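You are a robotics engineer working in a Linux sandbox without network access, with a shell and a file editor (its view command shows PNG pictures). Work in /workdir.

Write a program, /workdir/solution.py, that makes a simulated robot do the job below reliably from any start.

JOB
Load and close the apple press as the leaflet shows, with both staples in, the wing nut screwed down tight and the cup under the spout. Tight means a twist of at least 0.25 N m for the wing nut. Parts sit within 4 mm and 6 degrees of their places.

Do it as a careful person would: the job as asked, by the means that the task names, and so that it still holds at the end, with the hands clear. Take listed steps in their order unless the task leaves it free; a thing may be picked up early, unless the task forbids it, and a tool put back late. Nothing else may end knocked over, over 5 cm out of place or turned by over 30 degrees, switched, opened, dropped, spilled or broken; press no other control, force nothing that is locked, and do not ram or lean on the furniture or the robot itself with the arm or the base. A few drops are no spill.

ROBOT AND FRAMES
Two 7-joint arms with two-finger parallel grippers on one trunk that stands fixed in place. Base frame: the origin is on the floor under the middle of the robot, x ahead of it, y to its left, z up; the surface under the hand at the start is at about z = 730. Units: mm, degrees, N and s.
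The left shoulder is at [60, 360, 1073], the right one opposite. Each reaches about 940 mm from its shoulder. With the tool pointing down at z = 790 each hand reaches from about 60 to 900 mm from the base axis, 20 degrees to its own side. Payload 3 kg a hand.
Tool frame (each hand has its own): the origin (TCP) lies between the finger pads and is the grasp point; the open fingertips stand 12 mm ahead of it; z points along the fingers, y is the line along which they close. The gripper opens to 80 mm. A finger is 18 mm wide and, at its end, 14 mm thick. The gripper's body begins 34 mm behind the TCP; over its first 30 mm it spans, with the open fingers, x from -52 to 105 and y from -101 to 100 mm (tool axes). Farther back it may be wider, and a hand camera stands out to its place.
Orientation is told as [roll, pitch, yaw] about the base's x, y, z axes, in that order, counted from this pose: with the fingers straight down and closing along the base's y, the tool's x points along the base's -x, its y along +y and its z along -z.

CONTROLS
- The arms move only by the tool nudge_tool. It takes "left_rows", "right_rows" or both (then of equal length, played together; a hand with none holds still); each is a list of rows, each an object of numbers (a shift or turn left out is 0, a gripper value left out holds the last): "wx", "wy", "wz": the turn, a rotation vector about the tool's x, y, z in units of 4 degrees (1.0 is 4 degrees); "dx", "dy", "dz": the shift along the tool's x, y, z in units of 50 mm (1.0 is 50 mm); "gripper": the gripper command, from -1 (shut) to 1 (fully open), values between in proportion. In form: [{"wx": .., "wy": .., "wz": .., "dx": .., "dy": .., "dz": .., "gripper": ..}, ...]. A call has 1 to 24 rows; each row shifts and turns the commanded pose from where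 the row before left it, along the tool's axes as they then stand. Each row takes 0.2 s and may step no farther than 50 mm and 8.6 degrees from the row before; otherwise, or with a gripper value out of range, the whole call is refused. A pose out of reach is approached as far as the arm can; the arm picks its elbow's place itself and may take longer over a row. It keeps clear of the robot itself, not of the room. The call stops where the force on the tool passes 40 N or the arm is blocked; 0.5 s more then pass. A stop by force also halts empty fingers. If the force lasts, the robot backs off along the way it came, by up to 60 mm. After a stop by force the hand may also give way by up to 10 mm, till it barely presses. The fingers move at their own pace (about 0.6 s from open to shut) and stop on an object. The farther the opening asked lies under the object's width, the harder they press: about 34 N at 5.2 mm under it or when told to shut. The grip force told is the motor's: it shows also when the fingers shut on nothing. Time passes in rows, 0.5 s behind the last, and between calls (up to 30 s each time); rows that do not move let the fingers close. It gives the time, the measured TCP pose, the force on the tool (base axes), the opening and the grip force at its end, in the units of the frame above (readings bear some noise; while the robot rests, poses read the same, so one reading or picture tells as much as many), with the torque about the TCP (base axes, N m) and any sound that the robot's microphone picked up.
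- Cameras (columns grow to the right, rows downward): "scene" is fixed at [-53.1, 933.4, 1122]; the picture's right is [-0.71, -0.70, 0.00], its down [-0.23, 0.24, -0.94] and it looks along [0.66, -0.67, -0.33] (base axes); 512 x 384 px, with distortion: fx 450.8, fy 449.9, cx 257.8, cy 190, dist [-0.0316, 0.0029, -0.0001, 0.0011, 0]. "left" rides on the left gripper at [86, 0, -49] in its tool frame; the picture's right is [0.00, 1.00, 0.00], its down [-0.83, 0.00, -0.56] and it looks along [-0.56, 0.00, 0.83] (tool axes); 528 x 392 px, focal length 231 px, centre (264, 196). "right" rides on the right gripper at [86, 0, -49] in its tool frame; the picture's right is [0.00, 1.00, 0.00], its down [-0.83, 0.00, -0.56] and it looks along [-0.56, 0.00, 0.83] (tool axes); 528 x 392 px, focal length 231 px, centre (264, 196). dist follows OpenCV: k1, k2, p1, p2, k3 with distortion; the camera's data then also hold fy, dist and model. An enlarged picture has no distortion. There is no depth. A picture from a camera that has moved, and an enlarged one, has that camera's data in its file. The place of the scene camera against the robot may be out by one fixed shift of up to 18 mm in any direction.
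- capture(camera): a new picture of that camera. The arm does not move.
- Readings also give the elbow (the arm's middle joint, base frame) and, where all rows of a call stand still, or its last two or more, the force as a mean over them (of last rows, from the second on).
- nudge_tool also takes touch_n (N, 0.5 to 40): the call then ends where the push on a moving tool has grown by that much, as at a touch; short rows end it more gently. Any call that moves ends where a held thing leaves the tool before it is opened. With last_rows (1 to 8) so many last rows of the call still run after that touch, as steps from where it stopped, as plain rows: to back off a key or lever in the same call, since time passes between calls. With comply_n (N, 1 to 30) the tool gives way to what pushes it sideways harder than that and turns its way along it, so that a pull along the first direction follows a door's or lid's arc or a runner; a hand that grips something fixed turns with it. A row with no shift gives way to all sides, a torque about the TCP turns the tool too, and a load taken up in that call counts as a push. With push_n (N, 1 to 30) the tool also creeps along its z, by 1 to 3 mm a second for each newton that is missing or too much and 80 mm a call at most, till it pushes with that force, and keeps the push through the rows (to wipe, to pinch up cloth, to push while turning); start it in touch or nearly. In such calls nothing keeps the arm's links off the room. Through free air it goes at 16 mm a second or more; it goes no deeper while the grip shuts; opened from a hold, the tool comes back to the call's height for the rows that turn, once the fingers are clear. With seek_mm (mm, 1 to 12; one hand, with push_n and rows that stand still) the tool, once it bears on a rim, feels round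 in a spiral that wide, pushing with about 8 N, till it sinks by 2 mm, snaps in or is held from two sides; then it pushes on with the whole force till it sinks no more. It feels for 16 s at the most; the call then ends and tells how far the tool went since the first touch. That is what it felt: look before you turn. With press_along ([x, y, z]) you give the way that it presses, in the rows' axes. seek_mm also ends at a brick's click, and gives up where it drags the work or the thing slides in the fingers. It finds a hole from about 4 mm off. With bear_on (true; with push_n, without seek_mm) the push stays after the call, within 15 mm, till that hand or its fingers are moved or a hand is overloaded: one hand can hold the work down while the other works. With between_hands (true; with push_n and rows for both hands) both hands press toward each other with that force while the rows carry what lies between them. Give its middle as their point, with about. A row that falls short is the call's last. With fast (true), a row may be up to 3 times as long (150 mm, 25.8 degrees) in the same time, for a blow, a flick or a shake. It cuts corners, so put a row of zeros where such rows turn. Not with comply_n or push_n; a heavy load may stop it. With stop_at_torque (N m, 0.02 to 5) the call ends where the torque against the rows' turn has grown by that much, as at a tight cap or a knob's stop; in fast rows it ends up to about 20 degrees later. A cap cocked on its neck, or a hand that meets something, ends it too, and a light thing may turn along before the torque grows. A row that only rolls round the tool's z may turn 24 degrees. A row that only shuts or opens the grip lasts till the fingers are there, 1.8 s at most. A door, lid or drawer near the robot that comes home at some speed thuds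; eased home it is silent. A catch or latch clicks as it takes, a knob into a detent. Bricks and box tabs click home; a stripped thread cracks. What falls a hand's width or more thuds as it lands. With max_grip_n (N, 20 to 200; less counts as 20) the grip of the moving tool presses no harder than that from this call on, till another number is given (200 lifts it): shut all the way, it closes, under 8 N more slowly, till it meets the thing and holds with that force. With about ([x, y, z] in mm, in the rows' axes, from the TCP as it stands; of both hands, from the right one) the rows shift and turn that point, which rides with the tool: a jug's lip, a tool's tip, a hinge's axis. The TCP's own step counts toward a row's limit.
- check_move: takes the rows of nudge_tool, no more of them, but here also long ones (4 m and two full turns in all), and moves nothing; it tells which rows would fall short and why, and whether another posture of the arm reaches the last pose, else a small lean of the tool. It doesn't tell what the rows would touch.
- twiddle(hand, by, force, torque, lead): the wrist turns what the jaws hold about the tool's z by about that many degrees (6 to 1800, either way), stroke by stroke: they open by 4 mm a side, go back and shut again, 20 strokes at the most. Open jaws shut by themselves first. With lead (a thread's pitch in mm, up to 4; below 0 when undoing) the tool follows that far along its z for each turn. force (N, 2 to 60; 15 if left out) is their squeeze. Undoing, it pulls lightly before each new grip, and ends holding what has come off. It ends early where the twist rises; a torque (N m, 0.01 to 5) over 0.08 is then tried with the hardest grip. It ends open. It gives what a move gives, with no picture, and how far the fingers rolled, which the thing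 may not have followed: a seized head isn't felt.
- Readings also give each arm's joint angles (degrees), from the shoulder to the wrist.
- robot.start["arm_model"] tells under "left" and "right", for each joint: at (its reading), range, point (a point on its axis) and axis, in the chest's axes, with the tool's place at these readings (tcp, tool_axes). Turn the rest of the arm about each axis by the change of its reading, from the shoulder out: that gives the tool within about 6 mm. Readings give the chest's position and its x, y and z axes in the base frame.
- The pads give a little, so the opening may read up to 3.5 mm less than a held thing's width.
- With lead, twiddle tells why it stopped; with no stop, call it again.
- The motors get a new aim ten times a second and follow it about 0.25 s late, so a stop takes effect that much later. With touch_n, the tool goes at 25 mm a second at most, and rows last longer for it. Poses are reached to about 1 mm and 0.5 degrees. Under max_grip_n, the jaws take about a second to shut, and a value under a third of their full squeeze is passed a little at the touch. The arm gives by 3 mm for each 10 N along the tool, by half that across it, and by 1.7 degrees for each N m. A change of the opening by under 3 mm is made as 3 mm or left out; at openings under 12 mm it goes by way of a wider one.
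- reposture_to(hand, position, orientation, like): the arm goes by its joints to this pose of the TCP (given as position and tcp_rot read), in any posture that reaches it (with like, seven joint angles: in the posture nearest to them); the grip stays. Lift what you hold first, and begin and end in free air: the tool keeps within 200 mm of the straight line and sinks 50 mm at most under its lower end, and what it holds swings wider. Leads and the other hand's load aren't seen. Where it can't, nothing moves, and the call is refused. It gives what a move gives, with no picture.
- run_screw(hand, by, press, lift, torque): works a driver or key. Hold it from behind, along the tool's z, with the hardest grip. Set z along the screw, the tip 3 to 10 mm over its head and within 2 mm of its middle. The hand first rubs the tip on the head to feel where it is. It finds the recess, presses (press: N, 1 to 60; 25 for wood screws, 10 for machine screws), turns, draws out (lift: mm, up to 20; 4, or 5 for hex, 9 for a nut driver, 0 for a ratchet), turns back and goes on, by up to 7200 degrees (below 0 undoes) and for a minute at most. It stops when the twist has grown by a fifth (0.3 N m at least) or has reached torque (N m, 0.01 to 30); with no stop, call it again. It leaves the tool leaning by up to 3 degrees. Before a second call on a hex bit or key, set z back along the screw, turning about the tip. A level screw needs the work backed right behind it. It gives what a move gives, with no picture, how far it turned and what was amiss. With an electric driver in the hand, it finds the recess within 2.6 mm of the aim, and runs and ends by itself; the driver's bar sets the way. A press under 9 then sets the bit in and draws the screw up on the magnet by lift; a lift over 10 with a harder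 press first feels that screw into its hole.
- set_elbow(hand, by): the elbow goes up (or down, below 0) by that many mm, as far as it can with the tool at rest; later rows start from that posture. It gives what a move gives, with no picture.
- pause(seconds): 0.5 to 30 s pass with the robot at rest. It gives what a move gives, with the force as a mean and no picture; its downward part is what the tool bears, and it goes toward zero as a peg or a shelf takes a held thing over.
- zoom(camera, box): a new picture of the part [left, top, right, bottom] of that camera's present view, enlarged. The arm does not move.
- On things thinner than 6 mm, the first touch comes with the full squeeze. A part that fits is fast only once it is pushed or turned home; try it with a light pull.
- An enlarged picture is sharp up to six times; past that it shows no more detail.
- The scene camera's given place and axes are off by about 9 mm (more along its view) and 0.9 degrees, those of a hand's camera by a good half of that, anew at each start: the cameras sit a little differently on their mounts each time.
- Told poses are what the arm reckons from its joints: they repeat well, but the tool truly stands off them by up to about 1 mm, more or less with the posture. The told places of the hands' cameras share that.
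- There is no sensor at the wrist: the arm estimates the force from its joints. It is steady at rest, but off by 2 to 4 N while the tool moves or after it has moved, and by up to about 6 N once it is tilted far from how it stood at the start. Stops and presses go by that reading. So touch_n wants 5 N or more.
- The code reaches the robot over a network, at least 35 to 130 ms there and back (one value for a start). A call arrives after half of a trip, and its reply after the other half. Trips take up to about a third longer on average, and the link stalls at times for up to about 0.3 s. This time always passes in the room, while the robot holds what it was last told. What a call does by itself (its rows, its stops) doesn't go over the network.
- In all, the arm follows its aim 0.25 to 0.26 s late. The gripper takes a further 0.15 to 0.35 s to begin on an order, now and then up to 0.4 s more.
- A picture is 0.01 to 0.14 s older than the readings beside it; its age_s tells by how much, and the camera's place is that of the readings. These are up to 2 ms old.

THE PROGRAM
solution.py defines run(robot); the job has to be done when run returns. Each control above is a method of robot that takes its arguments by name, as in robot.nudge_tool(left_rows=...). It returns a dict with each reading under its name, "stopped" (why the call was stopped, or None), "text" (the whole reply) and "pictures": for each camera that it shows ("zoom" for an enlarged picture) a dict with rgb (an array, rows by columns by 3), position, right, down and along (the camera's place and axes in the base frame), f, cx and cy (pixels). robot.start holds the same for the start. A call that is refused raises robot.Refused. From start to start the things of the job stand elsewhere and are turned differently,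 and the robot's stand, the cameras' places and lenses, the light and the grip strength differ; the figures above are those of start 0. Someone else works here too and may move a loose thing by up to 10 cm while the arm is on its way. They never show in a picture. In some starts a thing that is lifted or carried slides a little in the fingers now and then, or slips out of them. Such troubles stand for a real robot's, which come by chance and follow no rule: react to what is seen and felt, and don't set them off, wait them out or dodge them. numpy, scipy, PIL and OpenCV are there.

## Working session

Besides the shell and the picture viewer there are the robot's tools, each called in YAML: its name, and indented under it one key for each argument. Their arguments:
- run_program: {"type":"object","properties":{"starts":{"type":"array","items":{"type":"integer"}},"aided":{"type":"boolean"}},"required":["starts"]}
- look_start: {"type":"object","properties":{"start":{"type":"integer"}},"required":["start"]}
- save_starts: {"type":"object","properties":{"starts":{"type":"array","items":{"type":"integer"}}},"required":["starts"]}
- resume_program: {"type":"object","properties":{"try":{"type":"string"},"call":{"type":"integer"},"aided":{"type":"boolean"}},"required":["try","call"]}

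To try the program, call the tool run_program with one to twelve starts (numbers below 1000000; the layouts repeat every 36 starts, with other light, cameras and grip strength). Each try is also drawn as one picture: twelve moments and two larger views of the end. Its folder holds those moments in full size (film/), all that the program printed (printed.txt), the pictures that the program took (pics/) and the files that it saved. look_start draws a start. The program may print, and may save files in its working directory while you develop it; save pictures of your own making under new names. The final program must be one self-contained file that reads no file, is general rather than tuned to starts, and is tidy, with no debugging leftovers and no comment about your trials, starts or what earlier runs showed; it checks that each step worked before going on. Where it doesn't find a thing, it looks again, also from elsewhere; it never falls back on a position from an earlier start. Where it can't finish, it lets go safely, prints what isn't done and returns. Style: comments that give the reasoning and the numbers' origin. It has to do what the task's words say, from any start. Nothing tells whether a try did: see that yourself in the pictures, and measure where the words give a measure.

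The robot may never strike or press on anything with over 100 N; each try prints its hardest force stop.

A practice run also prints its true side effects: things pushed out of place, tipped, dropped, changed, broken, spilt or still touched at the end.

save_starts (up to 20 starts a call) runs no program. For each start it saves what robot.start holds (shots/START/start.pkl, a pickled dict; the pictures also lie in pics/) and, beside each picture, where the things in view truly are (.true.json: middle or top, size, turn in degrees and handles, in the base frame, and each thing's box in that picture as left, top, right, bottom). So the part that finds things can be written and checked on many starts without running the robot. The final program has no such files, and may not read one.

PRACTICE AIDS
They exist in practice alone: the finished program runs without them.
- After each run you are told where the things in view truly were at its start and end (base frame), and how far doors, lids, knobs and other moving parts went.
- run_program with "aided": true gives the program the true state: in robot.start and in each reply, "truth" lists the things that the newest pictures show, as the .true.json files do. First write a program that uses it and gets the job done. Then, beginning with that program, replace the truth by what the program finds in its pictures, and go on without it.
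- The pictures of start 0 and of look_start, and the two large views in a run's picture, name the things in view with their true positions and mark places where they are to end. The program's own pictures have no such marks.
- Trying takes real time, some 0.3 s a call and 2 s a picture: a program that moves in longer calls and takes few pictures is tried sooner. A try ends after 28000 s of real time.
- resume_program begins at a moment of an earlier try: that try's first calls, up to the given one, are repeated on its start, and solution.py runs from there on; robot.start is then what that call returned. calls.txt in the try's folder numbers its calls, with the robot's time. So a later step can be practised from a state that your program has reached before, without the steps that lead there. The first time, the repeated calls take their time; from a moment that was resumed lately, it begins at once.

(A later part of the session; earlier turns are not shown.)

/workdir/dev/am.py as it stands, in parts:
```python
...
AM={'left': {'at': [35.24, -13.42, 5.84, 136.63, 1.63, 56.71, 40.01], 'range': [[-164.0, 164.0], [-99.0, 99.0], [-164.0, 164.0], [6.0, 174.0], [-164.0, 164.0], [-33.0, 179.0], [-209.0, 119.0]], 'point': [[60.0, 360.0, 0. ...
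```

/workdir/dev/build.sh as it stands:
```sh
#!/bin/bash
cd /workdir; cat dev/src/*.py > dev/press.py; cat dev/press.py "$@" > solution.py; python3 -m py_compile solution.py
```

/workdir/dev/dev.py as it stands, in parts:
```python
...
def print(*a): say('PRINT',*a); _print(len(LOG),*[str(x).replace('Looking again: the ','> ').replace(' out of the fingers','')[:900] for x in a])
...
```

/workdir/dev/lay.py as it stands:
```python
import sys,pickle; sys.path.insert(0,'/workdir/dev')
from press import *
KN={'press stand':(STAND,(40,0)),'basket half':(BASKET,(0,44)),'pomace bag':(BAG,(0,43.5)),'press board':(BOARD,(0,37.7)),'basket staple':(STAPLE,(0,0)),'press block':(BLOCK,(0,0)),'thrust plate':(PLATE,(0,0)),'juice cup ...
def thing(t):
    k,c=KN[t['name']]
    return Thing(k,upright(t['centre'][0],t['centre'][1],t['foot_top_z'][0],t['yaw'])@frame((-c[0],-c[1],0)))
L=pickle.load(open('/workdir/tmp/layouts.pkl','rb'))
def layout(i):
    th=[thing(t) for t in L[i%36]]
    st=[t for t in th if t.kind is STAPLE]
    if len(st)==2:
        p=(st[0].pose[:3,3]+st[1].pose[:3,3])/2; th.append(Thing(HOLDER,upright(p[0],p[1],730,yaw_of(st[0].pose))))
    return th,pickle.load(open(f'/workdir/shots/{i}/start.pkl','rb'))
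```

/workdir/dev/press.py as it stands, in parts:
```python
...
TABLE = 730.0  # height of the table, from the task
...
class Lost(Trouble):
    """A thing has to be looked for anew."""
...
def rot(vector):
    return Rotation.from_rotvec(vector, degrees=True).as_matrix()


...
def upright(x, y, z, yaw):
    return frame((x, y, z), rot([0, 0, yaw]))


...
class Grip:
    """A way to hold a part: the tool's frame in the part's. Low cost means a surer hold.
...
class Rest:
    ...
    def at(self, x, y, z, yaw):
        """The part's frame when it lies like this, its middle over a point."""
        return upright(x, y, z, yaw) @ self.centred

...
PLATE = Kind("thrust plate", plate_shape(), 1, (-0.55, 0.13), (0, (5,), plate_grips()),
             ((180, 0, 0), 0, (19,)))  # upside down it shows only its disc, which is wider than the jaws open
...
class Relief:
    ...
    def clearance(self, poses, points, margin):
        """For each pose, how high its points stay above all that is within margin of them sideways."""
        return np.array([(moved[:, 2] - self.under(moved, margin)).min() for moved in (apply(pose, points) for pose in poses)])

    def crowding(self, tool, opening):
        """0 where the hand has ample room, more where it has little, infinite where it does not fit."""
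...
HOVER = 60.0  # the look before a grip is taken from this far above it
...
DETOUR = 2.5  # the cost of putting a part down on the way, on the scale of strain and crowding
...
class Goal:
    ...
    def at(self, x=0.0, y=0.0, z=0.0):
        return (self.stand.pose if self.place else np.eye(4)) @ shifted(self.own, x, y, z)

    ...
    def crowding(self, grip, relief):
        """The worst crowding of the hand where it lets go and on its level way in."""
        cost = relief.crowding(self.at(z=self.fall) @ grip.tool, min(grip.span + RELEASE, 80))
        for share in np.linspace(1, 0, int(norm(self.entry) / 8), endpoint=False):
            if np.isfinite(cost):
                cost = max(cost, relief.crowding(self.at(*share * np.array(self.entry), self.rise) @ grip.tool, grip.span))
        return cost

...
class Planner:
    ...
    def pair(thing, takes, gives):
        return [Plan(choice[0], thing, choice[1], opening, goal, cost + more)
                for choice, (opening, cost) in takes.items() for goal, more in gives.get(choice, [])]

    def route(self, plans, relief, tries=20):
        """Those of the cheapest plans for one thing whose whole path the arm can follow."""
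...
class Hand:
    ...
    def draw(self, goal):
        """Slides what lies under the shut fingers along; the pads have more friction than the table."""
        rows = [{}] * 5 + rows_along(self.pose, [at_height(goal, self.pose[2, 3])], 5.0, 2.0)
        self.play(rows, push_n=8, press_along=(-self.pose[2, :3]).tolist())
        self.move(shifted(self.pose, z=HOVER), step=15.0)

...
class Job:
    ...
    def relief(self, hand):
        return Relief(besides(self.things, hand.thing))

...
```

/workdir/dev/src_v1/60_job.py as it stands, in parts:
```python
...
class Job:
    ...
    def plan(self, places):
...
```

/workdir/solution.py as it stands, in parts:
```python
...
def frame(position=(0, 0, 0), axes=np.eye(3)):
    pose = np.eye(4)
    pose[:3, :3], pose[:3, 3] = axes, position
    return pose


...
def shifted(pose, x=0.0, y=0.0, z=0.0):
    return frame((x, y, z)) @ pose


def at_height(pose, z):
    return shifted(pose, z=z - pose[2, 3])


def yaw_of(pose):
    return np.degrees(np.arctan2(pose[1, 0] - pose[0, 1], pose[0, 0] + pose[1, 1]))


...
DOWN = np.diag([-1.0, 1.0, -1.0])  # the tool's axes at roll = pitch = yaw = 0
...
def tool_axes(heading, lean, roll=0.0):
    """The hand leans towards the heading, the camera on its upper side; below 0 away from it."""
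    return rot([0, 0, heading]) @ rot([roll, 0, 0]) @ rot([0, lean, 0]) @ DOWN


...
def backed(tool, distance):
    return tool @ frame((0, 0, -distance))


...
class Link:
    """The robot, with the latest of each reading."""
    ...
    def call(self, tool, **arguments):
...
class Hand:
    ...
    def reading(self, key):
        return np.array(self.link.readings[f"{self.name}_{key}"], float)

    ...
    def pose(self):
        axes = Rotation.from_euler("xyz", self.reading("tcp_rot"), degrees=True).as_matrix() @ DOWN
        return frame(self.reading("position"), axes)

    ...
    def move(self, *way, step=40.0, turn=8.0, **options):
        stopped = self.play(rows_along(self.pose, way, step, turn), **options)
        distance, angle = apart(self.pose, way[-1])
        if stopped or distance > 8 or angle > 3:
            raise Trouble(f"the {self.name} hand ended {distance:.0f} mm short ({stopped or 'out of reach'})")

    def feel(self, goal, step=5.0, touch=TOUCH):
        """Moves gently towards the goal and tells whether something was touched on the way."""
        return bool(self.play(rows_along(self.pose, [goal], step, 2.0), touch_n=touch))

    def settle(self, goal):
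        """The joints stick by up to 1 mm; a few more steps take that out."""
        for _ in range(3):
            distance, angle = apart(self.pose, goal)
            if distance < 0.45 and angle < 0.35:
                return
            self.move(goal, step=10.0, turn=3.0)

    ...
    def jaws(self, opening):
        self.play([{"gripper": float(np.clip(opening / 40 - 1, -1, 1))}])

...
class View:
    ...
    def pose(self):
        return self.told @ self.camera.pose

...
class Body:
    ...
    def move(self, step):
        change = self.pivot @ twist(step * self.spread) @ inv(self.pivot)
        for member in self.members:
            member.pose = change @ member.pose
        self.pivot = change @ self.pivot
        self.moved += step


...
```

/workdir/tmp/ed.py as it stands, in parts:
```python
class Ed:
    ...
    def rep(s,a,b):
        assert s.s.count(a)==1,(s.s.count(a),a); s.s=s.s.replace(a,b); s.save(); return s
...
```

```bash
cd /workdir && wc dev/src/50_vision.py && cat dev/src/50_vision.py
```

```text
  443  2936 23788 dev/src/50_vision.py


# ---------------------------------------------------------------- measuring in pictures

FAR = 5000.0  # the depth of a pixel that shows nothing known
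# From red, green and blue to brightness and two colour contrasts that are near 0 on warm grey.
OPPONENTS = np.float32([[0.33, 1.2, 0], [0.34, -1.35, 1.2], [0.33, 0, -1.45]])
DRAWS = np.vstack([np.zeros(6), np.random.default_rng(0).normal(size=(799, 6))])  # trial steps of a search


def sample(image, pixels):
    """The image's values at an array of pixels; 0 outside it."""
    shape = pixels.shape[:-1] + image.shape[2:]
    if not pixels.size:
        return np.zeros(shape)
    return cv2.remap(image, np.float32(pixels).reshape(len(pixels), -1, 2), None, cv2.INTER_LINEAR).reshape(shape)


def doubled(normals):
    """Directions with their angle doubled, so that both signs of a contrast count alike."""
    x, y = normals[..., 0], normals[..., 1]
    return np.stack([x * x - y * y, 2 * x * y], -1)


def edges_of(colours):
    """Two fields of doubled directions: the edges' energy, and thin edges of strength 0 to 1."""
    dx, dy = (cv2.Sobel(colours, cv2.CV_32F, *order) / 8 for order in ((1, 0), (0, 1)))
    energy = np.dstack([(dx * dx - dy * dy).sum(2), (2 * dx * dy).sum(2)])
    size = norm(energy, axis=2) + 1e-6
    slope, angle = np.sqrt(size), np.arctan2(energy[..., 1], energy[..., 0]) / 2
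    crest = cv2.Canny(np.int16(100 * slope * np.cos(angle)), np.int16(100 * slope * np.sin(angle)), 1, 1, L2gradient=True)
    return energy, energy * ((crest > 0) * strength(slope, cv2.GaussianBlur(colours[..., 0], (0, 0), 2)) / size)[..., None]


def strength(slope, brightness):
    """0 for the grain and the table's mottling (under 1.5 % a pixel), 1 for a plain edge (5 %)."""
    return np.clip((slope / (brightness + 30) - 0.015) / 0.035, 0, 1)


def spread_out(thin, blur):
    """Thin edges blurred so that they keep their strength in their middle."""
    return cv2.GaussianBlur(thin, (0, 0), blur) * np.float32(blur * np.sqrt(2 * np.pi))


class Camera:
    """How a hand camera truly sits against its told place, and the tint of the table in it."""

    def __init__(self):
        self.pose = np.eye(4)
        self.tint = None


class View:
    """A hand camera's picture, with the fingers that stand in it."""

    def __init__(self, picture, camera, tool, opening):
        self.camera, self.tool, self.fingers = camera, tool, fingers_at(tool, opening)
        axes = np.array([picture["right"], picture["down"], picture["along"]]).T
        self.told = frame(picture["position"], Rotation.from_matrix(axes).as_matrix())
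        self.focal, self.centre = picture["f"], np.array([picture["cx"], picture["cy"]]) - 0.5
        self.colours = cv2.GaussianBlur(np.float32(picture["rgb"]), (0, 0), 0.8) @ OPPONENTS
        self.energy, self.thin = edges_of(self.colours)
        self.blurred, self.likenesses = {}, {}
        self.inside = np.pad(np.full(np.subtract(self.colours.shape[:2], 6), 255, np.uint8), 3)  # all but the border

    @cached_property
    def free(self):
        """The part of the picture that is inside, and not behind the gripper's body or its fingers."""
        mask = self.inside.copy()
        cv2.fillConvexPoly(mask, self.hull(apply(self.tool, box(-20, 20, -100, 100, -60, -34))), 0)
        for finger in self.fingers:
            for solid in FINGER.solids:
                corners = solid.corners[:, None] + 1.2 * box(-1, 1, -1, 1, -1, 1)
                cv2.fillConvexPoly(mask, self.hull(apply(finger.pose, corners.reshape(-1, 3))), 0)
        return mask

    @property
    def pose(self):
        return self.told @ self.camera.pose

    @property
    def tints(self):
        """Red against green and green against blue, as logarithms: shade hardly changes them."""
        logs = np.log(self.colours @ inv(OPPONENTS) + 6)
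        return cv2.GaussianBlur(logs[..., :2] - logs[..., 1:], (0, 0), 1.0)

    def hull(self, points):
        return cv2.convexHull(np.int32(np.rint(self.project(points))))

    def depths(self, things):
        """For each pixel how far off the nearest of the things is; 0 where the view is not free."""
        pixels = np.mgrid[:self.free.shape[0]:2, :self.free.shape[1]:2][::-1].transpose(1, 2, 0) + 0.5
        rays = np.dstack([(pixels - self.centre) / self.focal, np.ones(pixels.shape[:2])]) @ self.pose[:3, :3].T
        rays = (rays / norm(rays, axis=2, keepdims=True)).reshape(-1, 3)
        depths = np.min([np.full(len(rays), FAR)] + [thing.reach(self.pose[:3, 3], rays) for thing in things], 0)
        depths = cv2.resize(np.float32(depths).reshape(pixels.shape[:2]), self.free.shape[::-1], interpolation=0)
        return (self.free > 0) * cv2.erode(depths, np.ones((3, 3)))

    def sees(self, points, scene, mask):
        """Which points lie within the mask and behind nothing of the scene."""
        seen, eye = sample(mask, self.project(points)) == 255, self.pose[:3, 3]
        distance = norm(points - eye, axis=1)
        rays = (points - eye) / distance[:, None]
        for thing in scene:
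            if seen.any():
                seen[seen] = thing.reach(eye, rays[seen]) > distance[seen] - 0.4
        return seen

    def project(self, points):
        local = apply(inv(self.pose), points)
        return local[..., :2] / np.maximum(local[..., 2:], 1.0) * self.focal + self.centre

    def rates(self, points, pivot):
        """How the points' pixels move with three shifts (per mm) and three turns (per degree) of the pivot."""
        axes = self.pose[:3, :3].T @ pivot[:3, :3]
        local = apply(inv(self.pose), points)
        turns = np.cross(axes.T, (local - apply(inv(self.pose), pivot[:3, 3]))[:, None]) * np.radians(1)
        moves = np.concatenate([np.broadcast_to(axes.T, turns.shape), turns], 1) / local[:, None, 2:]
        return self.focal * (moves[..., :2] - moves[..., 2:] * (local[:, :2] / local[:, 2:])[:, None])

    def trace(self, thing, scene):
        """What is in sight of a thing's outline: points some 3 pixels apart, their pixels and normals."""
        points, directions = thing.kind.shape.outline(apply(inv(thing.pose), self.pose[:3, 3]), 3 / self.focal)
        points, directions = apply(thing.pose, points), directions @ thing.pose[:3, :3].T
        seen = self.sees(points, besides(scene, thing), self.inside if thing.kind is FINGERTIP else self.free)
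        points, pixels = points[seen], self.project(points[seen])
        normals = (self.project(points + 0.1 * directions[seen]) - pixels)[:, ::-1] * [1, -1]
        return points, pixels, normals / (norm(normals, axis=1)[:, None] + 1e-9)

    def agreement(self, pixels, normals, blur):
        """How well edges within about blur pixels run across the normals, summed over the last axis."""
        if blur not in self.blurred:
            self.blurred[blur] = np.int16(1000 * spread_out(self.thin, blur))  # half the memory
        return np.clip((sample(self.blurred[blur], pixels) * doubled(normals / 1000 ** 0.5)).sum(-1), 0, 1).sum(-1)

    def edges(self, pixels, normals, reach):
        """How far along each normal the likeliest edge within reach lies, and its strength."""
        steps = np.arange(-int(reach) - 2.0, int(reach) + 3)
        across = pixels[:, None] + steps[:, None] * normals[:, None]
        along = np.array([-1.5, 0, 1.5])[:, None] * (normals[:, ::-1] * [1, -1])[:, None, None]
        energy = sample(self.energy, across[:, :, None] + along).mean(2)
        slope = np.sqrt(np.maximum((energy * doubled(normals)[:, None]).sum(2), 0))
        before, peak, after = slope[:, :-2], slope[:, 1:-1], slope[:, 2:]
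        places = steps[1:-1] + np.clip(0.5 * (after - before) / np.maximum(2 * peak - before - after, 1e-6), -0.5, 0.5)
        strong = strength(peak, sample(self.colours, across[:, 1:-1])[..., 0]) * ((peak >= before) & (peak > after))
        best = np.arange(len(pixels)), (strong * peak ** 0.3 * np.exp(-(places / reach) ** 2)).argmax(1)
        return places[best], strong[best]

    def likeness(self, kind):
        """0 to 1: the kind's hue within some 20 degrees, at half its saturation or more; for print, many edges."""
        if kind not in self.likenesses and kind.tint is None:
            self.likenesses = {kind: np.minimum(cv2.GaussianBlur(norm(self.thin, axis=2), (0, 0), 7) * 12, 1)}
        elif kind not in self.likenesses:
            tint = (self.tints - self.camera.tint) @ np.complex64([1, 1j]) / complex(*kind.tint)
            hue, saturation = np.angle(tint, deg=True) / 22, (np.abs(tint) - 0.25) / 0.35
            self.likenesses = {kind: np.float32(np.exp(-hue ** 2) * np.clip(saturation, 0, 1))}
        return self.likenesses[kind]


class Body:
    """Things, or a camera, that may be off as one: by about spread, three shifts and three turns of the pivot."""

    def __init__(self, members, spread, pivot=None):
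        self.members, self.spread = members, np.array(spread, float)
        self.pivot = frame(members[0].middle()) if pivot is None else pivot
        self.moved = np.zeros(6)  # in units of the spread

    def move(self, step):
        change = self.pivot @ twist(step * self.spread) @ inv(self.pivot)
        for member in self.members:
            member.pose = change @ member.pose
        self.pivot = change @ self.pivot
        self.moved += step


def level(shift, turn):
    """The spread of a thing that stands on something level."""
    return shift, shift, 0, 0, 0, turn


def mount(camera):
    """The task gives a hand camera's place and axes as off by about 5 mm and 0.5 degrees."""
    return Body([camera], (3, 3, 3, 0.35, 0.35, 0.35), camera.pose)


def sightings(views, bodies, scene):
    """For each outline that the bodies move: its view, pixels and normals, and the pixels' rates."""
    slots = {member: k for k, body in enumerate(bodies) for member in body.members}
    spreads = np.array([body.spread for body in bodies])[..., None]
    for view in views:
        for thing in [member for member in slots if isinstance(member, Thing)] + view.fingers * (view.camera in slots):
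            points, pixels, normals = view.trace(thing, scene)
            if len(points):
                rates = np.zeros((len(points), len(bodies), 6, 2))
                if thing in slots:
                    rates[:, slots[thing]] = view.rates(points, bodies[slots[thing]].pivot)
                if view.camera in slots:
                    rates[:, slots[view.camera]] = -view.rates(points, view.pose)
                yield view, pixels, normals, (rates * spreads).reshape(len(points), -1, 2)


def search(views, body, scene):
    """Moves the body, coarse to fine, to where its outline meets the most edges."""
    for share in (1.0, 0.4, 0.15):
        steps, score, count = share * DRAWS * (body.spread > 0), 0.0, 1e-6
        for view, pixels, normals, rates in sightings(views, [body], scene):
            blur = 1.5 * 2 ** np.clip(np.rint(np.log2(share * np.median(norm(rates, axis=(1, 2))) / 5)), 0, 3)
            score += view.agreement(pixels[::3] + np.tensordot(steps, rates[::3], (1, 1)), normals[::3], blur)
            count += len(pixels[::3])
        body.move(steps[np.argmax(score / count - 0.004 * ((body.moved + steps) ** 2).sum(1))])


def refine(views, bodies, scene, reaches=(3.0, 2.0, 1.5)):
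    """Least squares of the outlines against the nearest edges, for all bodies together."""
    for reach in reaches:
        rows = np.vstack([np.zeros((0, 6 * len(bodies) + 2))] + [
            np.column_stack([np.einsum("nki,ni->nk", rates, normals), *view.edges(pixels, normals, reach)])
            for view, pixels, normals, rates in sightings(views, bodies, scene)])
        rates, offsets, weights = rows[:, :-2], rows[:, -2], rows[:, -1]
        moved = np.concatenate([body.moved for body in bodies])
        step = np.zeros_like(moved)
        for _ in range(5):
            # Neighbouring points share the model's errors, so each counts as 2 pixels unsure.
            weighted = rates.T * weights / (1 + (2 * (offsets - rates @ step) / reach) ** 2) ** 2 / 2.0 ** 2
            step = np.linalg.solve(weighted @ rates + np.eye(len(step)), weighted @ offsets - moved)
        for body, part in zip(bodies, step.reshape(-1, 6)):
            body.move(part)


def fit(views, body, scene):
    search(views, body, scene)
    refine(views, [body], scene)


def support(views, things, scene):
    """The share of the things' outlines in sight that lies on edges, and the number of their points."""
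    found, count = 0.0, 0
    for view, thing in itertools.product(views, things):
        _, pixels, normals = view.trace(thing, scene)
        if len(pixels):
            offsets, weights = view.edges(pixels, normals, 2.0)
            found += weights @ np.exp(-(offsets / 1.5) ** 2)
            count += len(pixels)
    return found / max(count, 1), count


def locate(views, things, scene, spreads, pivot=None, starts=None, least=25, margin=0.04):
    """Fits things that move as one and tells the support of the fit; None with no more than least points in sight.

    It tries each of the spreads from each start of the first thing. A later fit has to be better
    than an earlier one by the margin, and by more the fewer points it rests on and the farther it went.
    """
    kept, own = things[0].pose, [inv(things[0].pose) @ thing.pose for thing in things]
    best, result = -np.inf, None

    def put(pose):
        for thing, relative in zip(things, own):
            thing.pose = pose @ relative

    for spread, start in itertools.product(spreads, starts or [kept]):
        put(start)
        body = Body(things, spread, pivot)
        fit(views, body, scene)
        share, count = support(views, things, scene)
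        merit = share - 0.006 * body.moved @ body.moved
        if count > least and merit > best + margin + 4 / count:
            best, result, kept = merit, share, things[0].pose
    put(kept)
    return result


def calibrate(views, camera):
    """Finds how a camera sits from the fingers in its views.

    A fit pulls in from some 6 mm across the view and 14 mm along it. The starts cover
    four times the error that the task gives, which is greatest along the view.
    """
    fits = []
    for start in itertools.product((-4, 4), (-8, 0, 8), (-24, -8, 8, 24)):
        camera.pose = frame(start)
        for _ in range(2):
            fit(views, mount(camera), [])
        fits.append((sum(support([view], view.fingers, [])[0] for view in views), camera.pose))
    camera.pose = max(fits, key=lambda pair: pair[0])[1]


# ---------------------------------------------------------------- finding things

CELL = 3.0  # of the maps from above: about two pixels in the survey
FOUND = 0.73  # the merit of a part is over 0.8, that of a likeness on other things under 0.7
LEVEL = 6.0  # a fit that is free to tilt does so by up to 5 degrees on a part that lies level
WORKSPACE = np.array([[150.0, -660.0], [1050.0, 1020.0]])  # the corners of what the hands reach over the table


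def grid_over(window, z):
    x, y = np.meshgrid(*(np.arange(low, high, CELL) for low, high in window.T))
    return np.dstack([x, y, np.full_like(x, z)])


def overhead(views, depths, layers, grid):
    """The mean of the views' layers over a level grid. What lies at that height lines up, all else blurs."""
    total, weights = 0.0, 0.1
    for view, depth in zip(views, depths):
        pixels, eye = np.float32(view.project(grid)), view.pose[:3, 3]
        distance = norm(np.float32(grid - eye), axis=2)
        weight = np.float32((sample(depth, pixels) > distance) * ((grid[..., 2] - eye[2]) / distance) ** 2)[..., None]
        total, weights = total + weight * layers(view, pixels), weights + weight
    return total / weights


def table_tint(views):
    """Most of what the survey sees in the middle of the workspace is bare table."""
    grid = grid_over(WORKSPACE + [[150, 310], [-150, -420]], TABLE)
    return np.median(np.vstack([sample(view.tints, view.project(grid))[sample(view.free, view.project(grid)) > 0]
                                for view in views]), 0)


def table_outline(views):
    """The hull of the largest patch that has the table's tint."""
    grid = grid_over(WORKSPACE, TABLE)
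    bare = overhead(views, [view.depths([]) for view in views], lambda view, pixels: norm(
        sample(view.tints, pixels) - view.camera.tint, axis=2, keepdims=True) < 0.06, grid)[..., 0] > 0.6
    bare = cv2.morphologyEx(np.uint8(bare), cv2.MORPH_OPEN, np.ones((7, 7)))
    patches = cv2.findContours(bare, cv2.RETR_EXTERNAL, cv2.CHAIN_APPROX_SIMPLE)[0]
    return cv2.convexHull(max(patches, key=cv2.contourArea))[:, 0] * CELL + WORKSPACE[0]


def stencil(kind, pose, z):
    """A section of the part to match against maps of its colour and of edges; a perfect match gives 2."""
    size = CELL * int(kind.shape.radius / CELL + 5)
    grid = grid_over(np.array([[-size, -size], [size + 1, size + 1]]), z)
    inside = np.float32(kind.shape.holds(apply(inv(pose), grid), 1.2))
    around = cv2.dilate(inside, np.ones((7, 7))) - cv2.dilate(inside, np.ones((3, 3)))
    rim = edges_of(cv2.GaussianBlur(inside, (0, 0), 0.8)[..., None].repeat(3, 2))[0]
    return np.dstack([inside / inside.sum() - 0.6 * around / around.sum(), rim / norm(rim, axis=2).sum()])


def overlap(first, second):
    """Whether the first thing would reach into the second. Parts do sink into the stand, and prongs into holes."""
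    core = first.kind.core[first.kind.core[:, 2] > PRONG] if first.kind is STAPLE else first.kind.core
    inside = second.kind.shape.holds(apply(inv(second.pose) @ first.pose, core), 0.0)
    return second.kind is not STAND and inside.mean() > 0.06


class Finder:
    """Looks in some views for a kind of part besides the known things, within a window of the table."""

    STEP = 8.0  # between the heights at which a fallen part is looked for

    def __init__(self, views, kind, known, table, window):
        self.views, self.kind, self.known, self.window = views, kind, known, window
        self.depths, self.relief, self.maps = [view.depths(known) for view in views], Relief(known), {}
        grid = grid_over(window, TABLE)
        inside = cv2.fillConvexPoly(np.zeros(grid.shape[:2], np.uint8), np.int32((table - window[0]) / CELL), 1)
        self.inside = cv2.erode(inside, np.ones((7, 7)))[..., None]
        self.floor = np.float32(self.relief.under(grid, 0) - TABLE)

    def map_at(self, z):
        """The part's colour and the edges at a height above the table."""
        def layers(view, pixels):
            edges = spread_out(edges_of(sample(view.colours, pixels))[1], 1.2)
            return np.dstack([sample(view.likeness(self.kind), pixels), edges])

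        z = 2 * round(z / 2)
        if z not in self.maps:
            self.maps[z] = np.float16(overhead(self.views, self.depths, layers, grid_over(self.window, TABLE + z)))
        return np.float32(self.inside * self.maps[z])

    def guesses(self, rest, lifts, count):
        """The likeliest frames of the part in this rest, lifted off the table by one of the lifts."""
        stencils = [[stencil(self.kind, rest.at(0, 0, 0, yaw), z) for z in rest.levels] for yaw in rest.yaws]
        border, shape = len(stencils[0][0]) // 2, (len(rest.yaws), *self.floor.shape)
        # A part can only lie as high as something near it holds it up.
        highest = cv2.dilate(self.floor, cv2.getStructuringElement(cv2.MORPH_ELLIPSE, (2 * border - 9,) * 2))
        scores, heights = np.zeros(shape, np.float16), np.zeros(shape, np.float16)
        for lift in lifts:
            room, held_up = (self.floor < lift + self.STEP)[..., None], lift < highest + self.STEP / 2
            maps = [cv2.copyMakeBorder(room * self.map_at(lift + z), *[border] * 4, cv2.BORDER_CONSTANT) for z in rest.levels]
            for best, height, sections in zip(scores, heights, stencils):
                score = held_up * np.mean([cv2.matchTemplate(*pair, cv2.TM_CCORR) for pair in zip(maps, sections)], 0)
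                height[score > best] = lift
                np.maximum(score, best, out=best)
        for _ in range(count):
            turn, row, column = best = np.unravel_index(scores.argmax(), scores.shape)
            yield rest.at(*(self.window[0] + CELL * np.array([column, row])), TABLE + float(heights[best]), rest.yaws[turn])
            turns = np.arange(turn - 4, turn + 5) % len(scores)
            scores[turns, max(row - 6, 0):row + 7, max(column - 6, 0):column + 7] = 0

    def level_fits(self, pose):
        guess = Thing(self.kind, pose)
        turn = 6 if guess.rest.period else 0
        search(self.views, Body([guess], level(5 + self.kind.shape.radius / 15, turn)), self.known)
        # A basket half also matches well when it is turned by one stave.
        for staves in (0, 1, -1) if guess.rest is BASKET.upright else (0,):
            thing = Thing(self.kind, guess.pose @ upright(0, 0, 0, staves * STAVE_PITCH))
            refine(self.views, [Body([thing], level(4, turn))], self.known)
            yield thing

    def free_fit(self, pose):
        thing = Thing(self.kind, pose)
        for spread in ((5, 5, 6, 14, 14, 8), (3, 3, 3, 5, 5, 4)):
            fit(self.views, Body([thing], spread), self.known)
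        return thing

    def merit(self, thing):
        """Mainly the outline's support, and the share of the surface in sight that has the right colour."""
        share, count = support(self.views, [thing], self.known)
        points = apply(thing.pose, self.kind.points)
        colours = np.concatenate([sample(view.likeness(self.kind), view.project(points[view.sees(points, self.known, view.free)]))
                                  for view in self.views])
        return share * count / (count + 15) + 0.4 * colours.sum() / (len(colours) + 1)

    def held_up(self, thing):
        """Whether the thing lies on something, and not in it."""
        gap = self.relief.clearance([thing.pose], self.kind.points, 4)[0]
        return gap < 5 and apply(thing.pose, self.kind.shape.corners)[:, 2].min() > TABLE - 5

    def candidates(self, seats, fallen):
        """Fitted parts, each with how much less it counts: a fit that is free to tilt matches more easily."""
        for pose in seats:
            thing = Thing(self.kind, pose)
            refine(self.views, [Body([thing], thing.slack(2))], self.known)
            yield thing, 0.0
        for rest in self.kind.rests if fallen else self.kind.rests[:1]:
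            if rest is not STAPLE.upright:
                for pose in self.guesses(rest, [0], 4 if fallen else 2 * self.kind.count + 4):
                    yield from ((thing, 0.0) for thing in self.level_fits(pose))
            for pose in self.guesses(rest, np.arange(0, self.floor.max() + self.STEP, self.STEP), 8) if fallen else ():
                thing = self.free_fit(pose)
                lying = thing.pose @ inv(thing.rest.centred)
                if tilt_of(lying) < LEVEL and abs(lying[2, 3] - TABLE) < 4:
                    yield from ((thing, 0.0) for thing in self.level_fits(thing.rest.at(*lying[:2, 3], TABLE, yaw_of(lying))))
                elif self.held_up(thing):
                    yield thing, 0.06

    def find(self, seats=(), fallen=False):
        """The parts in sight, the surest first: upright on the table or at one of the seats, or if fallen, anyhow."""
        ranked = [(self.merit(thing) - doubt, thing) for thing, doubt in self.candidates(seats, fallen)]
        found, least = [], FOUND - 0.15 * (self.kind is CUP)  # the white cup gains little by its colour
        for merit, thing in sorted(ranked, key=lambda pair: -pair[0]):
            if merit > least and not any(overlap(thing, other) for other in self.known + found):
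                found.append(thing)
        return found
```

```bash
cd /workdir && cat > dev/x2.py <<'EOF'

def run(robot):
    robot.start['arm_model']=AM
    link=Link(robot); h=Hand(link,'right'); f=lambda v:np.round(np.array(v,float),1).tolist(); ims=[]
    def plate():
        r=link.call('capture',camera='right'); ims.append(r['pictures']['right']['rgb']); return [(t['centre'],t['tilt']) for t in r['truth'] if t['name']=='thrust plate'],h.width,f(h.reading('wrist_force'))
    c=np.array(plate()[0][0][0],float); c[2]=730; print(f(h.reading('tcp_rot')),f(h.joints))
    hd=yaw_of(h.pose@frame(axes=DOWN)); hd=0 if abs(hd)<100 else 180; s=1 if hd==0 else -1
    def tool(a,z,roll,deep=5.5): return frame(c+[0,a,z],tool_axes(hd,0,roll*s))@frame((0,40*s,deep-12))
    h.jaws(80); h.move(shifted(h.pose,z=30)); h.move(tool(-56,80,40)); h.move(tool(-56,24,40)); print(h.feel(tool(-56,10,40),step=1.5),f(h.pose[:3,3]-tool(-56,14.4,40)[:3,3])); h.settle(tool(-56,14.4,40)); print(plate())
    h.move(tool(-42,14.4,40),step=2.); print('under',plate())
    for o in (60,40,20,0):
        h.jaws(o); print(o,plate())
    p=h.pose[:3,3].copy()
    h.move(shifted(h.pose,z=15),step=5.); print('up15',plate())
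    h.move(shifted(h.pose,z=20),step=5.); print('up35',plate())
    for roll,z in ((20,105),(0,110),(-20,105),(-40,90)):
        h.move(frame([p[0],p[1],730+z],tool_axes(hd,0,roll*s)),step=8.,turn=4.); print(roll,plate())
    print(h.feel(at_height(h.pose,730+62),step=2.),h.pose[2,3]-730,plate())
    for o in (20,50,80):
        h.jaws(o); print(o,plate())
    h.move(backed(h.pose,40)); print(plate())
    cv2.imwrite('m.png',np.vstack([np.hstack(ims[i:i+4]) for i in (2,6,10,14)])[::2,::2,::-1])
EOF
./dev/build.sh dev/am.py dev/x2.py
```

```text
(no output)
```

resume_program:
  try: "030_start151"
  call: 97
  aided: true

```text
start 151: the program ran to its end; ended at 232 s after 42 calls; force stops 0; side effects: none; picture: runs/041_start151/film.png
truly, at the start (base frame, mm): press stand middle [585.0, 135.0, 854.0], turned -90.0 degrees; basket half middle [378.0, 217.0, 774.0], turned -103.0 degrees; pomace bag middle [773.0, 344.0, 767.0], turned 75.0 degrees; press board middle [640.0, -149.0, 744.0], turned -86.0 degrees; basket staple middle [701.0, 645.0, 764.0], turned -69.0 degrees; press block middle [321.0, -80.0, 741.0], turned -110.0 degrees; press block middle [432.0, -206.0, 741.0], turned -90.0 degrees; basket half middle [564.0, 418.0, 774.0], turned -66.0 degrees; pomace bag middle [832.0, 595.0, 767.0], turned -31.0 degrees; press board middle [747.0, -149.0, 744.0], turned -97.0 degrees; basket staple middle [643.0, 623.0, 764.0], turned -69.0 degrees; press block middle [517.0, -115.0, 741.0], turned 132.0 degrees; press block middle [497.0, -272.0, 741.0], turned 92.0 degrees; thrust plate middle [659.0, -289.0, 740.0], turned -95.0 degrees; juice cup middle [309.0, 528.0, 752.0], turned 26.0 degrees; wing nut middle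 [766.0, -333.0, 745.0], turned 120.0 degrees
truly, at the end (base frame, mm): press stand middle [585.0, 135.0, 854.0], turned -90.0 degrees; pomace bag middle [773.0, 344.0, 767.0], turned 75.0 degrees; basket staple middle [701.0, 645.0, 764.0], turned -69.0 degrees; basket half middle [564.0, 418.0, 774.0], turned -66.0 degrees; pomace bag middle [832.0, 595.0, 767.0], turned -31.0 degrees; press board middle [747.0, -149.0, 744.0], turned -97.0 degrees; basket staple middle [643.0, 623.0, 764.0], turned -69.0 degrees; thrust plate middle [565.0, -490.0, 740.0], turned -93.0 degrees; juice cup middle [309.0, 528.0, 752.0], turned 26.0 degrees; wing nut middle [766.0, -333.0, 745.0], turned 120.0 degrees; leaflet middle [919.0, -150.0, 863.0], turned -90.0 degrees
[-0.1, 0.3, -88.7] [43.3, 31.3, -44.3, 132.7, 44.3, 31.7, 52.4]
True [0.2, -0.3, -1.7]
([([566.0, -438.0, 740.0], 180)], 79.9, [-1.9, 0.1, 1.9])
under ([([566.0, -436.0, 740.0], 180)], 79.9, [-0.1, -1.8, 1.7])
60 ([([566.0, -429.0, 742.0], 174)], 60.1, [0.0, -2.4, 1.7])
40 ([([566.0, -423.0, 744.0], 167)], 40.3, [-0.2, -1.8, 1.8])
20 ([([566.0, -418.0, 745.0], 160)], 20.5, [0.0, -1.9, 2.0])
0 ([([566.0, -416.0, 747.0], 153)], 9.2, [0.2, 0.6, 5.3])
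up15 ([([566.0, -421.0, 754.0], 142)], 7.3, [-0.3, 0.0, 2.4])
up35 ([([565.0, -427.0, 767.0], 130)], 5.9, [-1.4, -0.3, -1.0])
20 ([([566.0, -443.0, 788.0], 110)], 5.9, [-0.2, -1.2, -1.7])
0 ([([566.0, -459.0, 791.0], 90)], 5.9, [-1.5, -0.4, -2.7])
-20 ([([567.0, -475.0, 793.0], 70)], 5.9, [-0.6, -0.8, -1.4])
-40 ([([565.0, -489.0, 787.0], 51)], 5.9, [-1.4, 0.4, -2.5])
True 73.20000000000005 ([([565.0, -488.0, 770.0], 50)], 5.9, [-0.6, -0.5, -1.2])
20 ([([565.0, -485.0, 768.0], 45)], 20.1, [-0.5, 0.0, 0.5])
50 ([([565.0, -479.0, 763.0], 35)], 50.2, [-0.6, -0.4, 0.0])
80 ([([565.0, -490.0, 740.0], 0)], 79.9, [-0.5, -0.8, 1.0])
([([565.0, -490.0, 740.0], 0)], 79.9, [0.0, -0.4, 0.7])
```

```bash
cd /workdir && cat dev/dev.py && cat tmp/ed.py && cat dev/cfg.py dev/cfg2.py; ls runs | tail -50 | tr '\n' ' '
```

```text
# ======================================================= DEV ONLY
import pickle, traceback, time
KN={'press stand':(STAND,(40,0)),'basket half':(BASKET,(0,44)),'pomace bag':(BAG,(0,43.5)),'press board':(BOARD,(0,37.7)),'basket staple':(STAPLE,(0,0)),'press block':(BLOCK,(0,0)),'thrust plate':(PLATE,(0,0)),'juice cup':(CUP,(0,0)),'wing nut':(NUT,(0,0))}
LOG=[]; NOTES=[]; LINES=[]; MARKS=[]
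DROPS={}   # kind name -> list of (height, shift, tilt) used on successive takes of upright parts
SHIFTS={}  # kind name -> list of (x, y, releases without the check for strays) used on successive placings
def f1(v,n=1): return np.round(np.array(v,float),n).tolist()
def say(*a): LINES.append(' '.join(map(str,(len(LOG),)+a)))
_print=print
def print(*a): say('PRINT',*a); _print(len(LOG),*[str(x).replace('Looking again: the ','> ').replace(' out of the fingers','')[:900] for x in a])
class LogLink(Link):
    truth=None
    def call(self,tool,**a):
        r=super().call(tool,**a); d=dict(r)
        if d.get('pictures'):
            d['pictures']={k:{**v,'rgb':cv2.imencode('.jpg',v['rgb'],[1,97,cv2.IMWRITE_JPEG_SAMPLING_FACTOR,cv2.IMWRITE_JPEG_SAMPLING_FACTOR_444])[1]} for k,v in d['pictures'].items()} if tool=='capture' else {}
        LOG.append((tool,a,d))
        if tool=='capture': self.truth=r.get('truth')
        if r.get('stopped') and 'by as much as was asked' not in r['stopped']: say('      stopped:',r['stopped'][:130])
        if tool=='check_move' and 'every row is in reach' not in r['text']: say('      check:',r['text'][:300])
        if tool=='reposture_to': say('      reposture',a['hand'],'LOADED' if JOB[0].hands[a['hand']].thing else '')
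        for line in r['text'].split('\n'):
            if 'sound' in line.lower() or 'heard' in line.lower(): say('      ',line)
        return r
JOB=[None]
def terr(thing):
    tr=JOB[0].hands['left'].link.truth or []
    c=[t for t in tr if t['name'] in KN and KN[t['name']][0] is thing.kind]
    if not c: return ''
    m=apply(thing.pose,(*KN[c[0]['name']][1],thing.kind.shape.middle[2])); t=min(c,key=lambda t:norm(t['centre']-m))
    return f"err {f1(m-t['centre'])} {round(wrap(yaw_of(thing.pose)-t['yaw'],thing.kind.upright.period or 1e-9),1)} tilt {round(tilt_of(thing.pose),1)}/{t['tilt']}"
_locate=locate
def locate(views,things,scene,spreads,pivot=None,starts=None,least=25,margin=0.04):
    thing=things[0]; p=thing.pose; m=thing.middle(); r=_locate(views,things,scene,spreads,pivot,starts,least,margin); tag='held' if spreads is IN_HAND else 'loc'
    if pivot is not None or thing.kind in (RING,JOB[0].kind) or (r is not None and r<0.5):
        say('    ',tag,thing.kind.name,r and round(r,2),support(views,things,scene)[1],'by',f1(thing.middle()-m),round(apart(p,thing.pose)[1],1),terr(thing))
    return r
_look=Hand.look
def look(self):
    v=_look(self); NOTES.append((len(LOG),self.name,self.pose,self.width,self.camera.pose.copy(),self.camera.tint,[(t.kind.name,t.pose.copy(),bool(t.place)) for t in JOB[0].things])); v.note=len(NOTES)-1; return v
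Hand.look=look
_lower=Hand.lower
def lower(self,pose,fall=0.0):
    r=_lower(self,pose,fall); say('     lower',r,f1(self.pose[:3,3]-self.tool_for(pose)[:3,3]),'w',self.width,'F',f1(self.reading('wrist_force')))
    if not r: print('high',self.thing.kind.name)
    return r
Hand.lower=lower
_grasp=Hand.grasp
def grasp(self,thing,grip):
    off=apart(self.pose,thing.pose@grip.tool)[0]; _grasp(self,thing,grip); say('     grasp',self.name,'w',self.width,'of',round(grip.width,1),'off',round(off,1),'F',f1(self.reading('wrist_force')))
Hand.grasp=grasp
_find=Finder.find
def find(self,seats=(),fallen=False):
    t=time.time(); r=_find(self,seats,fallen)
    MARKS.append((len(LOG),[v.note for v in self.views],self.kind.name,[(t.kind.name,t.pose.copy(),bool(t.place)) for t in self.known],JOB[0].table,self.window,list(seats),fallen))
    if fallen or len(r)<self.kind.count: say('   find',self.kind.name,round(time.time()-t),'s',[(round(self.merit(t),2),t.kind.rests.index(t.rest),f1(t.middle(),0),terr(t)) for t in r])
    return r
Finder.find=find
class DevJob(Job):
    kind=None
    def transfer(self,plan):
        g=plan.grip; self.kind=plan.thing.kind; go=plan.goal
        say('==',self.kind.name,'rest',self.kind.rests.index(g.rest),plan.hand,'lean',g.lean,'roll',g.roll,'skew',round(g.skew),'cost',round(plan.cost,1),'place' if go.place else f'MEET z{go.at()[2,3]-TABLE:.0f} lean {go.grip.lean} {"place" if go.onward else "TABLE"}' if isinstance(go,Meeting) else f'DRAG {f1((go.at()-plan.thing.pose)[:2,3],0)}' if isinstance(go,Drag) else 'TABLE',f1(plan.thing.middle(),0),'grip',f1(g.tool[:3,3],0),'t',self.hands['left'].link.readings['time_s'])
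        self.plan=plan
        if go.place and SHIFTS.get(self.kind.name) and (s:=SHIFTS[self.kind.name].pop(0)):
            own=go.own; go.own=own@frame((s[0],s[1],0))
            try: super().transfer(plan)
            except Trouble as t:
                if 'off its place' not in str(t): raise
            plan.thing.place,plan.thing.pose=go.place,self.stand.pose@own; self.blind=s[2]; print('SHIFTED',self.kind.name); return
        try: return super().transfer(plan)
        finally: self.kind=None
    def take(self,hand,thing,grip):
        super().take(hand,thing,grip); plan=self.plan
        drops=DROPS.get(plan.thing.kind.name)
        if drops and plan.grip.rest is plan.thing.kind.upright:
            d=drops.pop(0)
            if d:
                rng=np.random.default_rng(int(abs(hand.pose[0,3])*10)); height,share,tilt=d[:3]
                way=plan.path[2:-2]; k=int(share*(len(way)-1)); tool=shifted(way[k] if share else hand.pose,z=height)
                if share: hand.move(*way[:k+1],step=30.)
                hand.move(tool)
                for _ in range(30):
                    a=rng.uniform(0,6.28) if len(d)<4 else np.radians(yaw_of(hand.thing.pose)+d[3]+rng.normal(0,_)); t=frame(tool[:3,3],rot([tilt*np.cos(a),tilt*np.sin(a),0])@tool[:3,:3])
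                    if not tilt or (self.relief(hand).clearance([t,between(tool,t,.5)],np.vstack([HOUSING_POINTS,hand.load()]),6).min()>8 and hand.reaches([t]) and np.isfinite(hand.arm.follow(hand.joints,[[between(tool,t,k/4) for k in range(5)]],self.relief(hand))[1]).all()): hand.move(t); break
                thing=hand.thing; hand.let_go(35); hand.jaws(0); hand.play([{}]*3)
                raise Lost(thing,'was DROPPED')
    blind=0
    def strays(self,views,limit):
        if self.blind>0: self.blind-=len(views)==2; return {}
        return super().strays(views,limit)
    def pin(self,hand,goal,view,aside):
        r=super().pin(hand,goal,view,aside); say('     pin',r,[terr(b) for b in self.all_of(BASKET)])
        if not r: print('pin miss')
        return r
    def misfit(self,thing,place):
        r=super().misfit(thing,place)
        if r<4: say('     misfit',thing.kind.name,round(r,2))
        return r
    def stroke(self,hand):
        r=super().stroke(hand); say('     stroke',r,f1(apply(inv(self.stand.pose),hand.pose[:3,3])),'w',hand.width,'F',f1(hand.reading('wrist_force')),'T',hand.reading('wrist_torque')[2]); return r
    def survey(self):
        say('survey'); super().survey(); say('missing',[k.name for k in self.missing()])
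    def look_around(self,trouble):
        say('look around',trouble.thing.kind.name,f1(trouble.thing.middle(),0)); super().look_around(trouble); say('missing',[k.name for k in self.missing()])
def run(robot):
    JOB[0]=job=DevJob(LogLink(robot))
    try: carry_out(job)
    except Exception: print(traceback.format_exc()[-900:])
    finally:
        open('dev.txt','w').write('\n'.join(LINES)+'\n'); pickle.dump((LOG,NOTES,robot.start['arm_model'],MARKS),open('log.pkl','wb'))
class Ed:
    def __init__(s,n):
        import glob; s.p=glob.glob(f'/workdir/dev/src/{n}*.py')[0] if n[0].isdigit() else n; s.s=open(s.p).read()
    def rep(s,a,b):
        assert s.s.count(a)==1,(s.s.count(a),a); s.s=s.s.replace(a,b); s.save(); return s
    def cut(s,a,b,new):
        i=s.s.index(a); j=s.s.index(b,i) if b else len(s.s); s.s=s.s[:i]+new+s.s[j:]; s.save(); return s
    def save(s): open(s.p,'w').write(s.s)
DROPS.update({'bag':[(40,0,55,0),(40,0,55,180)],'basket half':[(50,0,60,0)],'board':[(60,0,80)],'block':[(50,0,50)],'thrust plate':[(0,0.8,0)],'wing nut':[(0,0.9,0)],'cup':[(0,0.5,0)]})
SHIFTS.update({'bag':[None,(3,-4.5,1)],'block':[None,(5,0,1)]})
DROPS.update({'wing nut':[(60,0,50)],'cup':[(50,0,50)]})
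030_start151 031_start151 032_start151 033_start151 034_start151 035_start151 036_start181 036_start184 036_start185 036_start188 036_start190 036_start193 037_start183 037_start187 037_start189 037_start191 037_start192 037_start194 037_start195 037_start196 037_start197 037_start198 037_start199 037_start200 038_start183 038_start187 038_start189 038_start191 038_start192 038_start194 038_start196 038_start199 038_start201 038_start203 038_start205 038_start206 039_start300 039_start301 039_start302 039_start303 039_start304 039_start305 039_start306 039_start307 039_start308 039_start309 039_start310 039_start311 040_start151 041_start151 
```

```bash
cd /workdir && cat > tmp/edit9.py <<'EOF'
import sys; sys.path.insert(0,'/workdir/tmp')
from ed import Ed
Ed('20').rep('''def nut_grips():''','''def plate_scoops():
    # Upside down it shows only its disc, which is wider than the jaws open. The hand rolls as far as
    # the table lets it, and the lower finger comes down 8 mm beside the rim, to go under it (see Flip).
    for heading, side in itertools.product(range(0, 360, 30), (1, -1)):
        x, y, _ = rot([0, 0, heading]) @ [0, -29.5 * side, 0]
        yield Grip(x, y, 33, heading, 0, 80, exact=False, slant=40 * side)


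def nut_grips():''').rep('''             ((180, 0, 0), 0, (19,)))  # upside down it shows only its disc, which is wider than the jaws open
''','''             ((180, 0, 0), 0, (19,), plate_scoops()))
''')
Ed('30').rep('''class Meeting(Goal):''','''class Flip(Goal):
    """The pose of the plate once it has been taken by its rim and rolled over where it lies."""

    # So far ahead, up and rolled from beside the rim: under it, over the top with the
    # disc of 88 mm hanging free, and down to where its far rim meets the table.
    STAGES = ((14, 0, 0), (14, 35, 0), (30, 60, 20), (48, 65, 40), (66, 60, 60), (66, 45, 80), (66, 28, 80))

    def way(self, start):
        ahead = start[:3, 2] * [1, 1, 0] / norm(start[:2, 2])
        return [frame(start[:3, 3] + far * ahead + [0, 0, up], rot(roll * np.cross(ahead, [0, 0, -1])) @ start[:3, :3])
                for far, up, roll in self.STAGES]

    def paths(self, start, grip, load, relief):
        path = self.way(start)
        pushed = shifted(self.own, *2 * (path[0] - start)[:3, 3])  # it slides ahead as its rim rises
        if (relief.clearance([pushed], PLATE.points, 2)[0] > -1
                and all(np.isfinite(relief.crowding(tool, 80)) for tool in path)):
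            yield path, 0.0


class Meeting(Goal):''').rep('''            plans += self.route(self.pair(part, takes, gives), relief)
''','''            plans += self.route(self.pair(part, takes, gives) + self.flips(part, takes), relief)
''').rep('''    def drags(self, thing''','''    def flips(self, thing, takes):
        """Plans that turn the plate over if it lies upside down."""
        if thing.rest is not PLATE.rests[1]:
            return []
        goal = Flip(upright(*thing.pose[:2, 3], TABLE, 0))
        return self.pair(thing, takes, dict.fromkeys(takes, [(goal, DETOUR)]))

    def drags(self, thing''')
Ed('40').rep('''    def lower(self, pose''','''    def turn_over(self, flip):
        """Scoops up the plate's rim as the jaws shut, rolls it over and lets it down on its other face."""
        # The nearer to the table the finger goes, the deeper it gets under the rim.
        self.feel(shifted(self.pose, z=-4), step=1.2)
        under, *over, down = flip.way(shifted(self.pose, z=1.7))
        self.move(shifted(self.pose, z=1.7), under, step=2.0)
        self.jaws(0)
        if self.width > 3:
            self.move(*over, step=6.0, turn=4.0)
            self.feel(shifted(down, z=-10), step=2.0)
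        for opening in (20, 50, 80):
            self.jaws(opening)
        self.move(shifted(self.pose, z=HOVER), step=15.0)

    def lower(self, pose''')
Ed('60').rep('''        if isinstance(goal, Drag):
            hand.draw(goal.at() @ plan.grip.tool)
            thing.pose, thing.detours = goal.at(), thing.detours + 1
            raise Lost(thing, "has been drawn aside")
''','''        if isinstance(goal, (Drag, Flip)):
            hand.draw(goal.at() @ plan.grip.tool) if isinstance(goal, Drag) else hand.turn_over(goal)
            thing.pose, thing.detours = goal.at(), thing.detours + 1
            raise Lost(thing, "has been moved to where a grip fits")
''')
EOF
python3 tmp/edit9.py && ./dev/build.sh dev/dev.py && cat tmp/p3.py; cat tmp/p1.py | head -40
```

```text
import sys,time; sys.path.insert(0,'/workdir/dev'); sys.path.insert(0,'/workdir/tmp')
from p1 import *
for i in map(int,sys.argv[1:]):
    rng=np.random.default_rng(i)
    th,start,table=world(i); pl=Planner({h:Arm(start,h) for h in HANDS}); stand=[t for t in th if t.kind is STAND][0]
    for k,step in enumerate(leaflet_steps()):
        kind=step[0].kind; cand=[t for t in th if t.kind is kind and t.place is None]
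        for r,rest in enumerate(kind.rests[1:],1):
            if not rest.choices or k==5 or not cand: continue
            t=cand[0]; keep=t.pose; t0=time.time()
            for _ in range(200):
                t.pose=rest.at(*(apply(keep,kind.shape.middle)[:2]+rng.normal(size=2)*45),730,rng.uniform(0,360))
                if Relief([o for o in th if o is not t and norm(o.middle()-t.middle())<350]).clearance([t.pose],kind.points,4)[0]>-1: break
            out=[]; todo=[step[0]]; at=np.round(t.middle()[:2])
            while todo and len(out)<5: advance(pl,th,[t],todo,stand,table,out)
            print(i,kind.name,r,at,round(time.time()-t0),' '.join(out),flush=True)
            t.pose,t.place,t.detours=keep,None,0
        for t,pc in zip(cand,step): t.pose,t.place=stand.pose@pc.pose,pc
import sys,time; sys.path.insert(0,'/workdir/dev')
from lay import *
def world(i):
    th,start=layout(i)
    m=np.array([t.middle()[1] for t in th]); c=round((m.min()+m.max())/100)*50
    table=np.array([[190,c-660],[1030,c-660],[1030,c+660],[190,c+660.]])
    for y in (c-300,c-250,c-350,c-200,c+300):
        lf=Thing(LEAFLET,upright(910,y,730,-89))
        if not any(LEAFLET.shape.holds(apply(inv(lf.pose)@t.pose,t.kind.points),8).any() for t in th): th.append(lf); break
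    return th,start,table
def advance(pl,th,cand,todo,stand,table,out):
    kind=todo[0].kind
    goals=[Goal(p,pc,stand) for pc in todo for p in pc.poses()]
    plans=pl.choose(th,cand,goals,table)
    if plans:
        p=min(plans,key=lambda p:p.cost); t,g=p.thing,p.goal
        s=f"{kind.name[:3]}:{p.hand[0]}{p.grip.lean}{'' if p.grip.exact else '~'}/{p.cost:.0f}"
        if isinstance(g,Meeting):
            s+=f"@{g.at()[2,3]-730:.0f}>{g.hand[0]}{g.grip.lean}"; t.pose=g.at()
            g=g.onward or pl.free_spot(g.hand,g.grip,t,Relief(besides(th,t)),table)
        out.append(s+('' if g.place else '>D' if isinstance(g,Drag) else '>T'))
        if kind is STAPLE and not g.place and t.rest is STAPLE.upright: g=Goal(STAPLE.rests[1].at(*g.at()[:2,3],730,yaw_of(g.at())))
    else:
        t=cand[0];g=goals[0]; rel=Relief(th)
        takes=pl.takes([t.pose],t.rest.choices,rel)[0]; gives=pl.gives(goals,kind.upright.choices,rel)
        mt=min([c for o,c in takes.values()],default=99); mg=min([c for v in gives.values() for _,c in v],default=99)
        out.append(f"{kind.name[:4].upper()}[take {mt:.1f} give {mg:.1f}]")
    t.pose=shifted(g.at(),z=-12*(kind is NUT and g.place is not None));t.place=g.place
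    if g.place: todo.remove(g.place)
    else: t.detours+=1
    return t
if __name__=='__main__':
  for i in map(int,sys.argv[1:]):
    t0=time.time()
    th,start,table=world(i); pl=Planner({h:Arm(start,h) for h in HANDS}); stand=[t for t in th if t.kind is STAND][0]
    out=[]
    for step in leaflet_steps():
        todo=list(step)
        while todo:
            cand=[t for t in th if t.kind is todo[0].kind and t.place is None]
```

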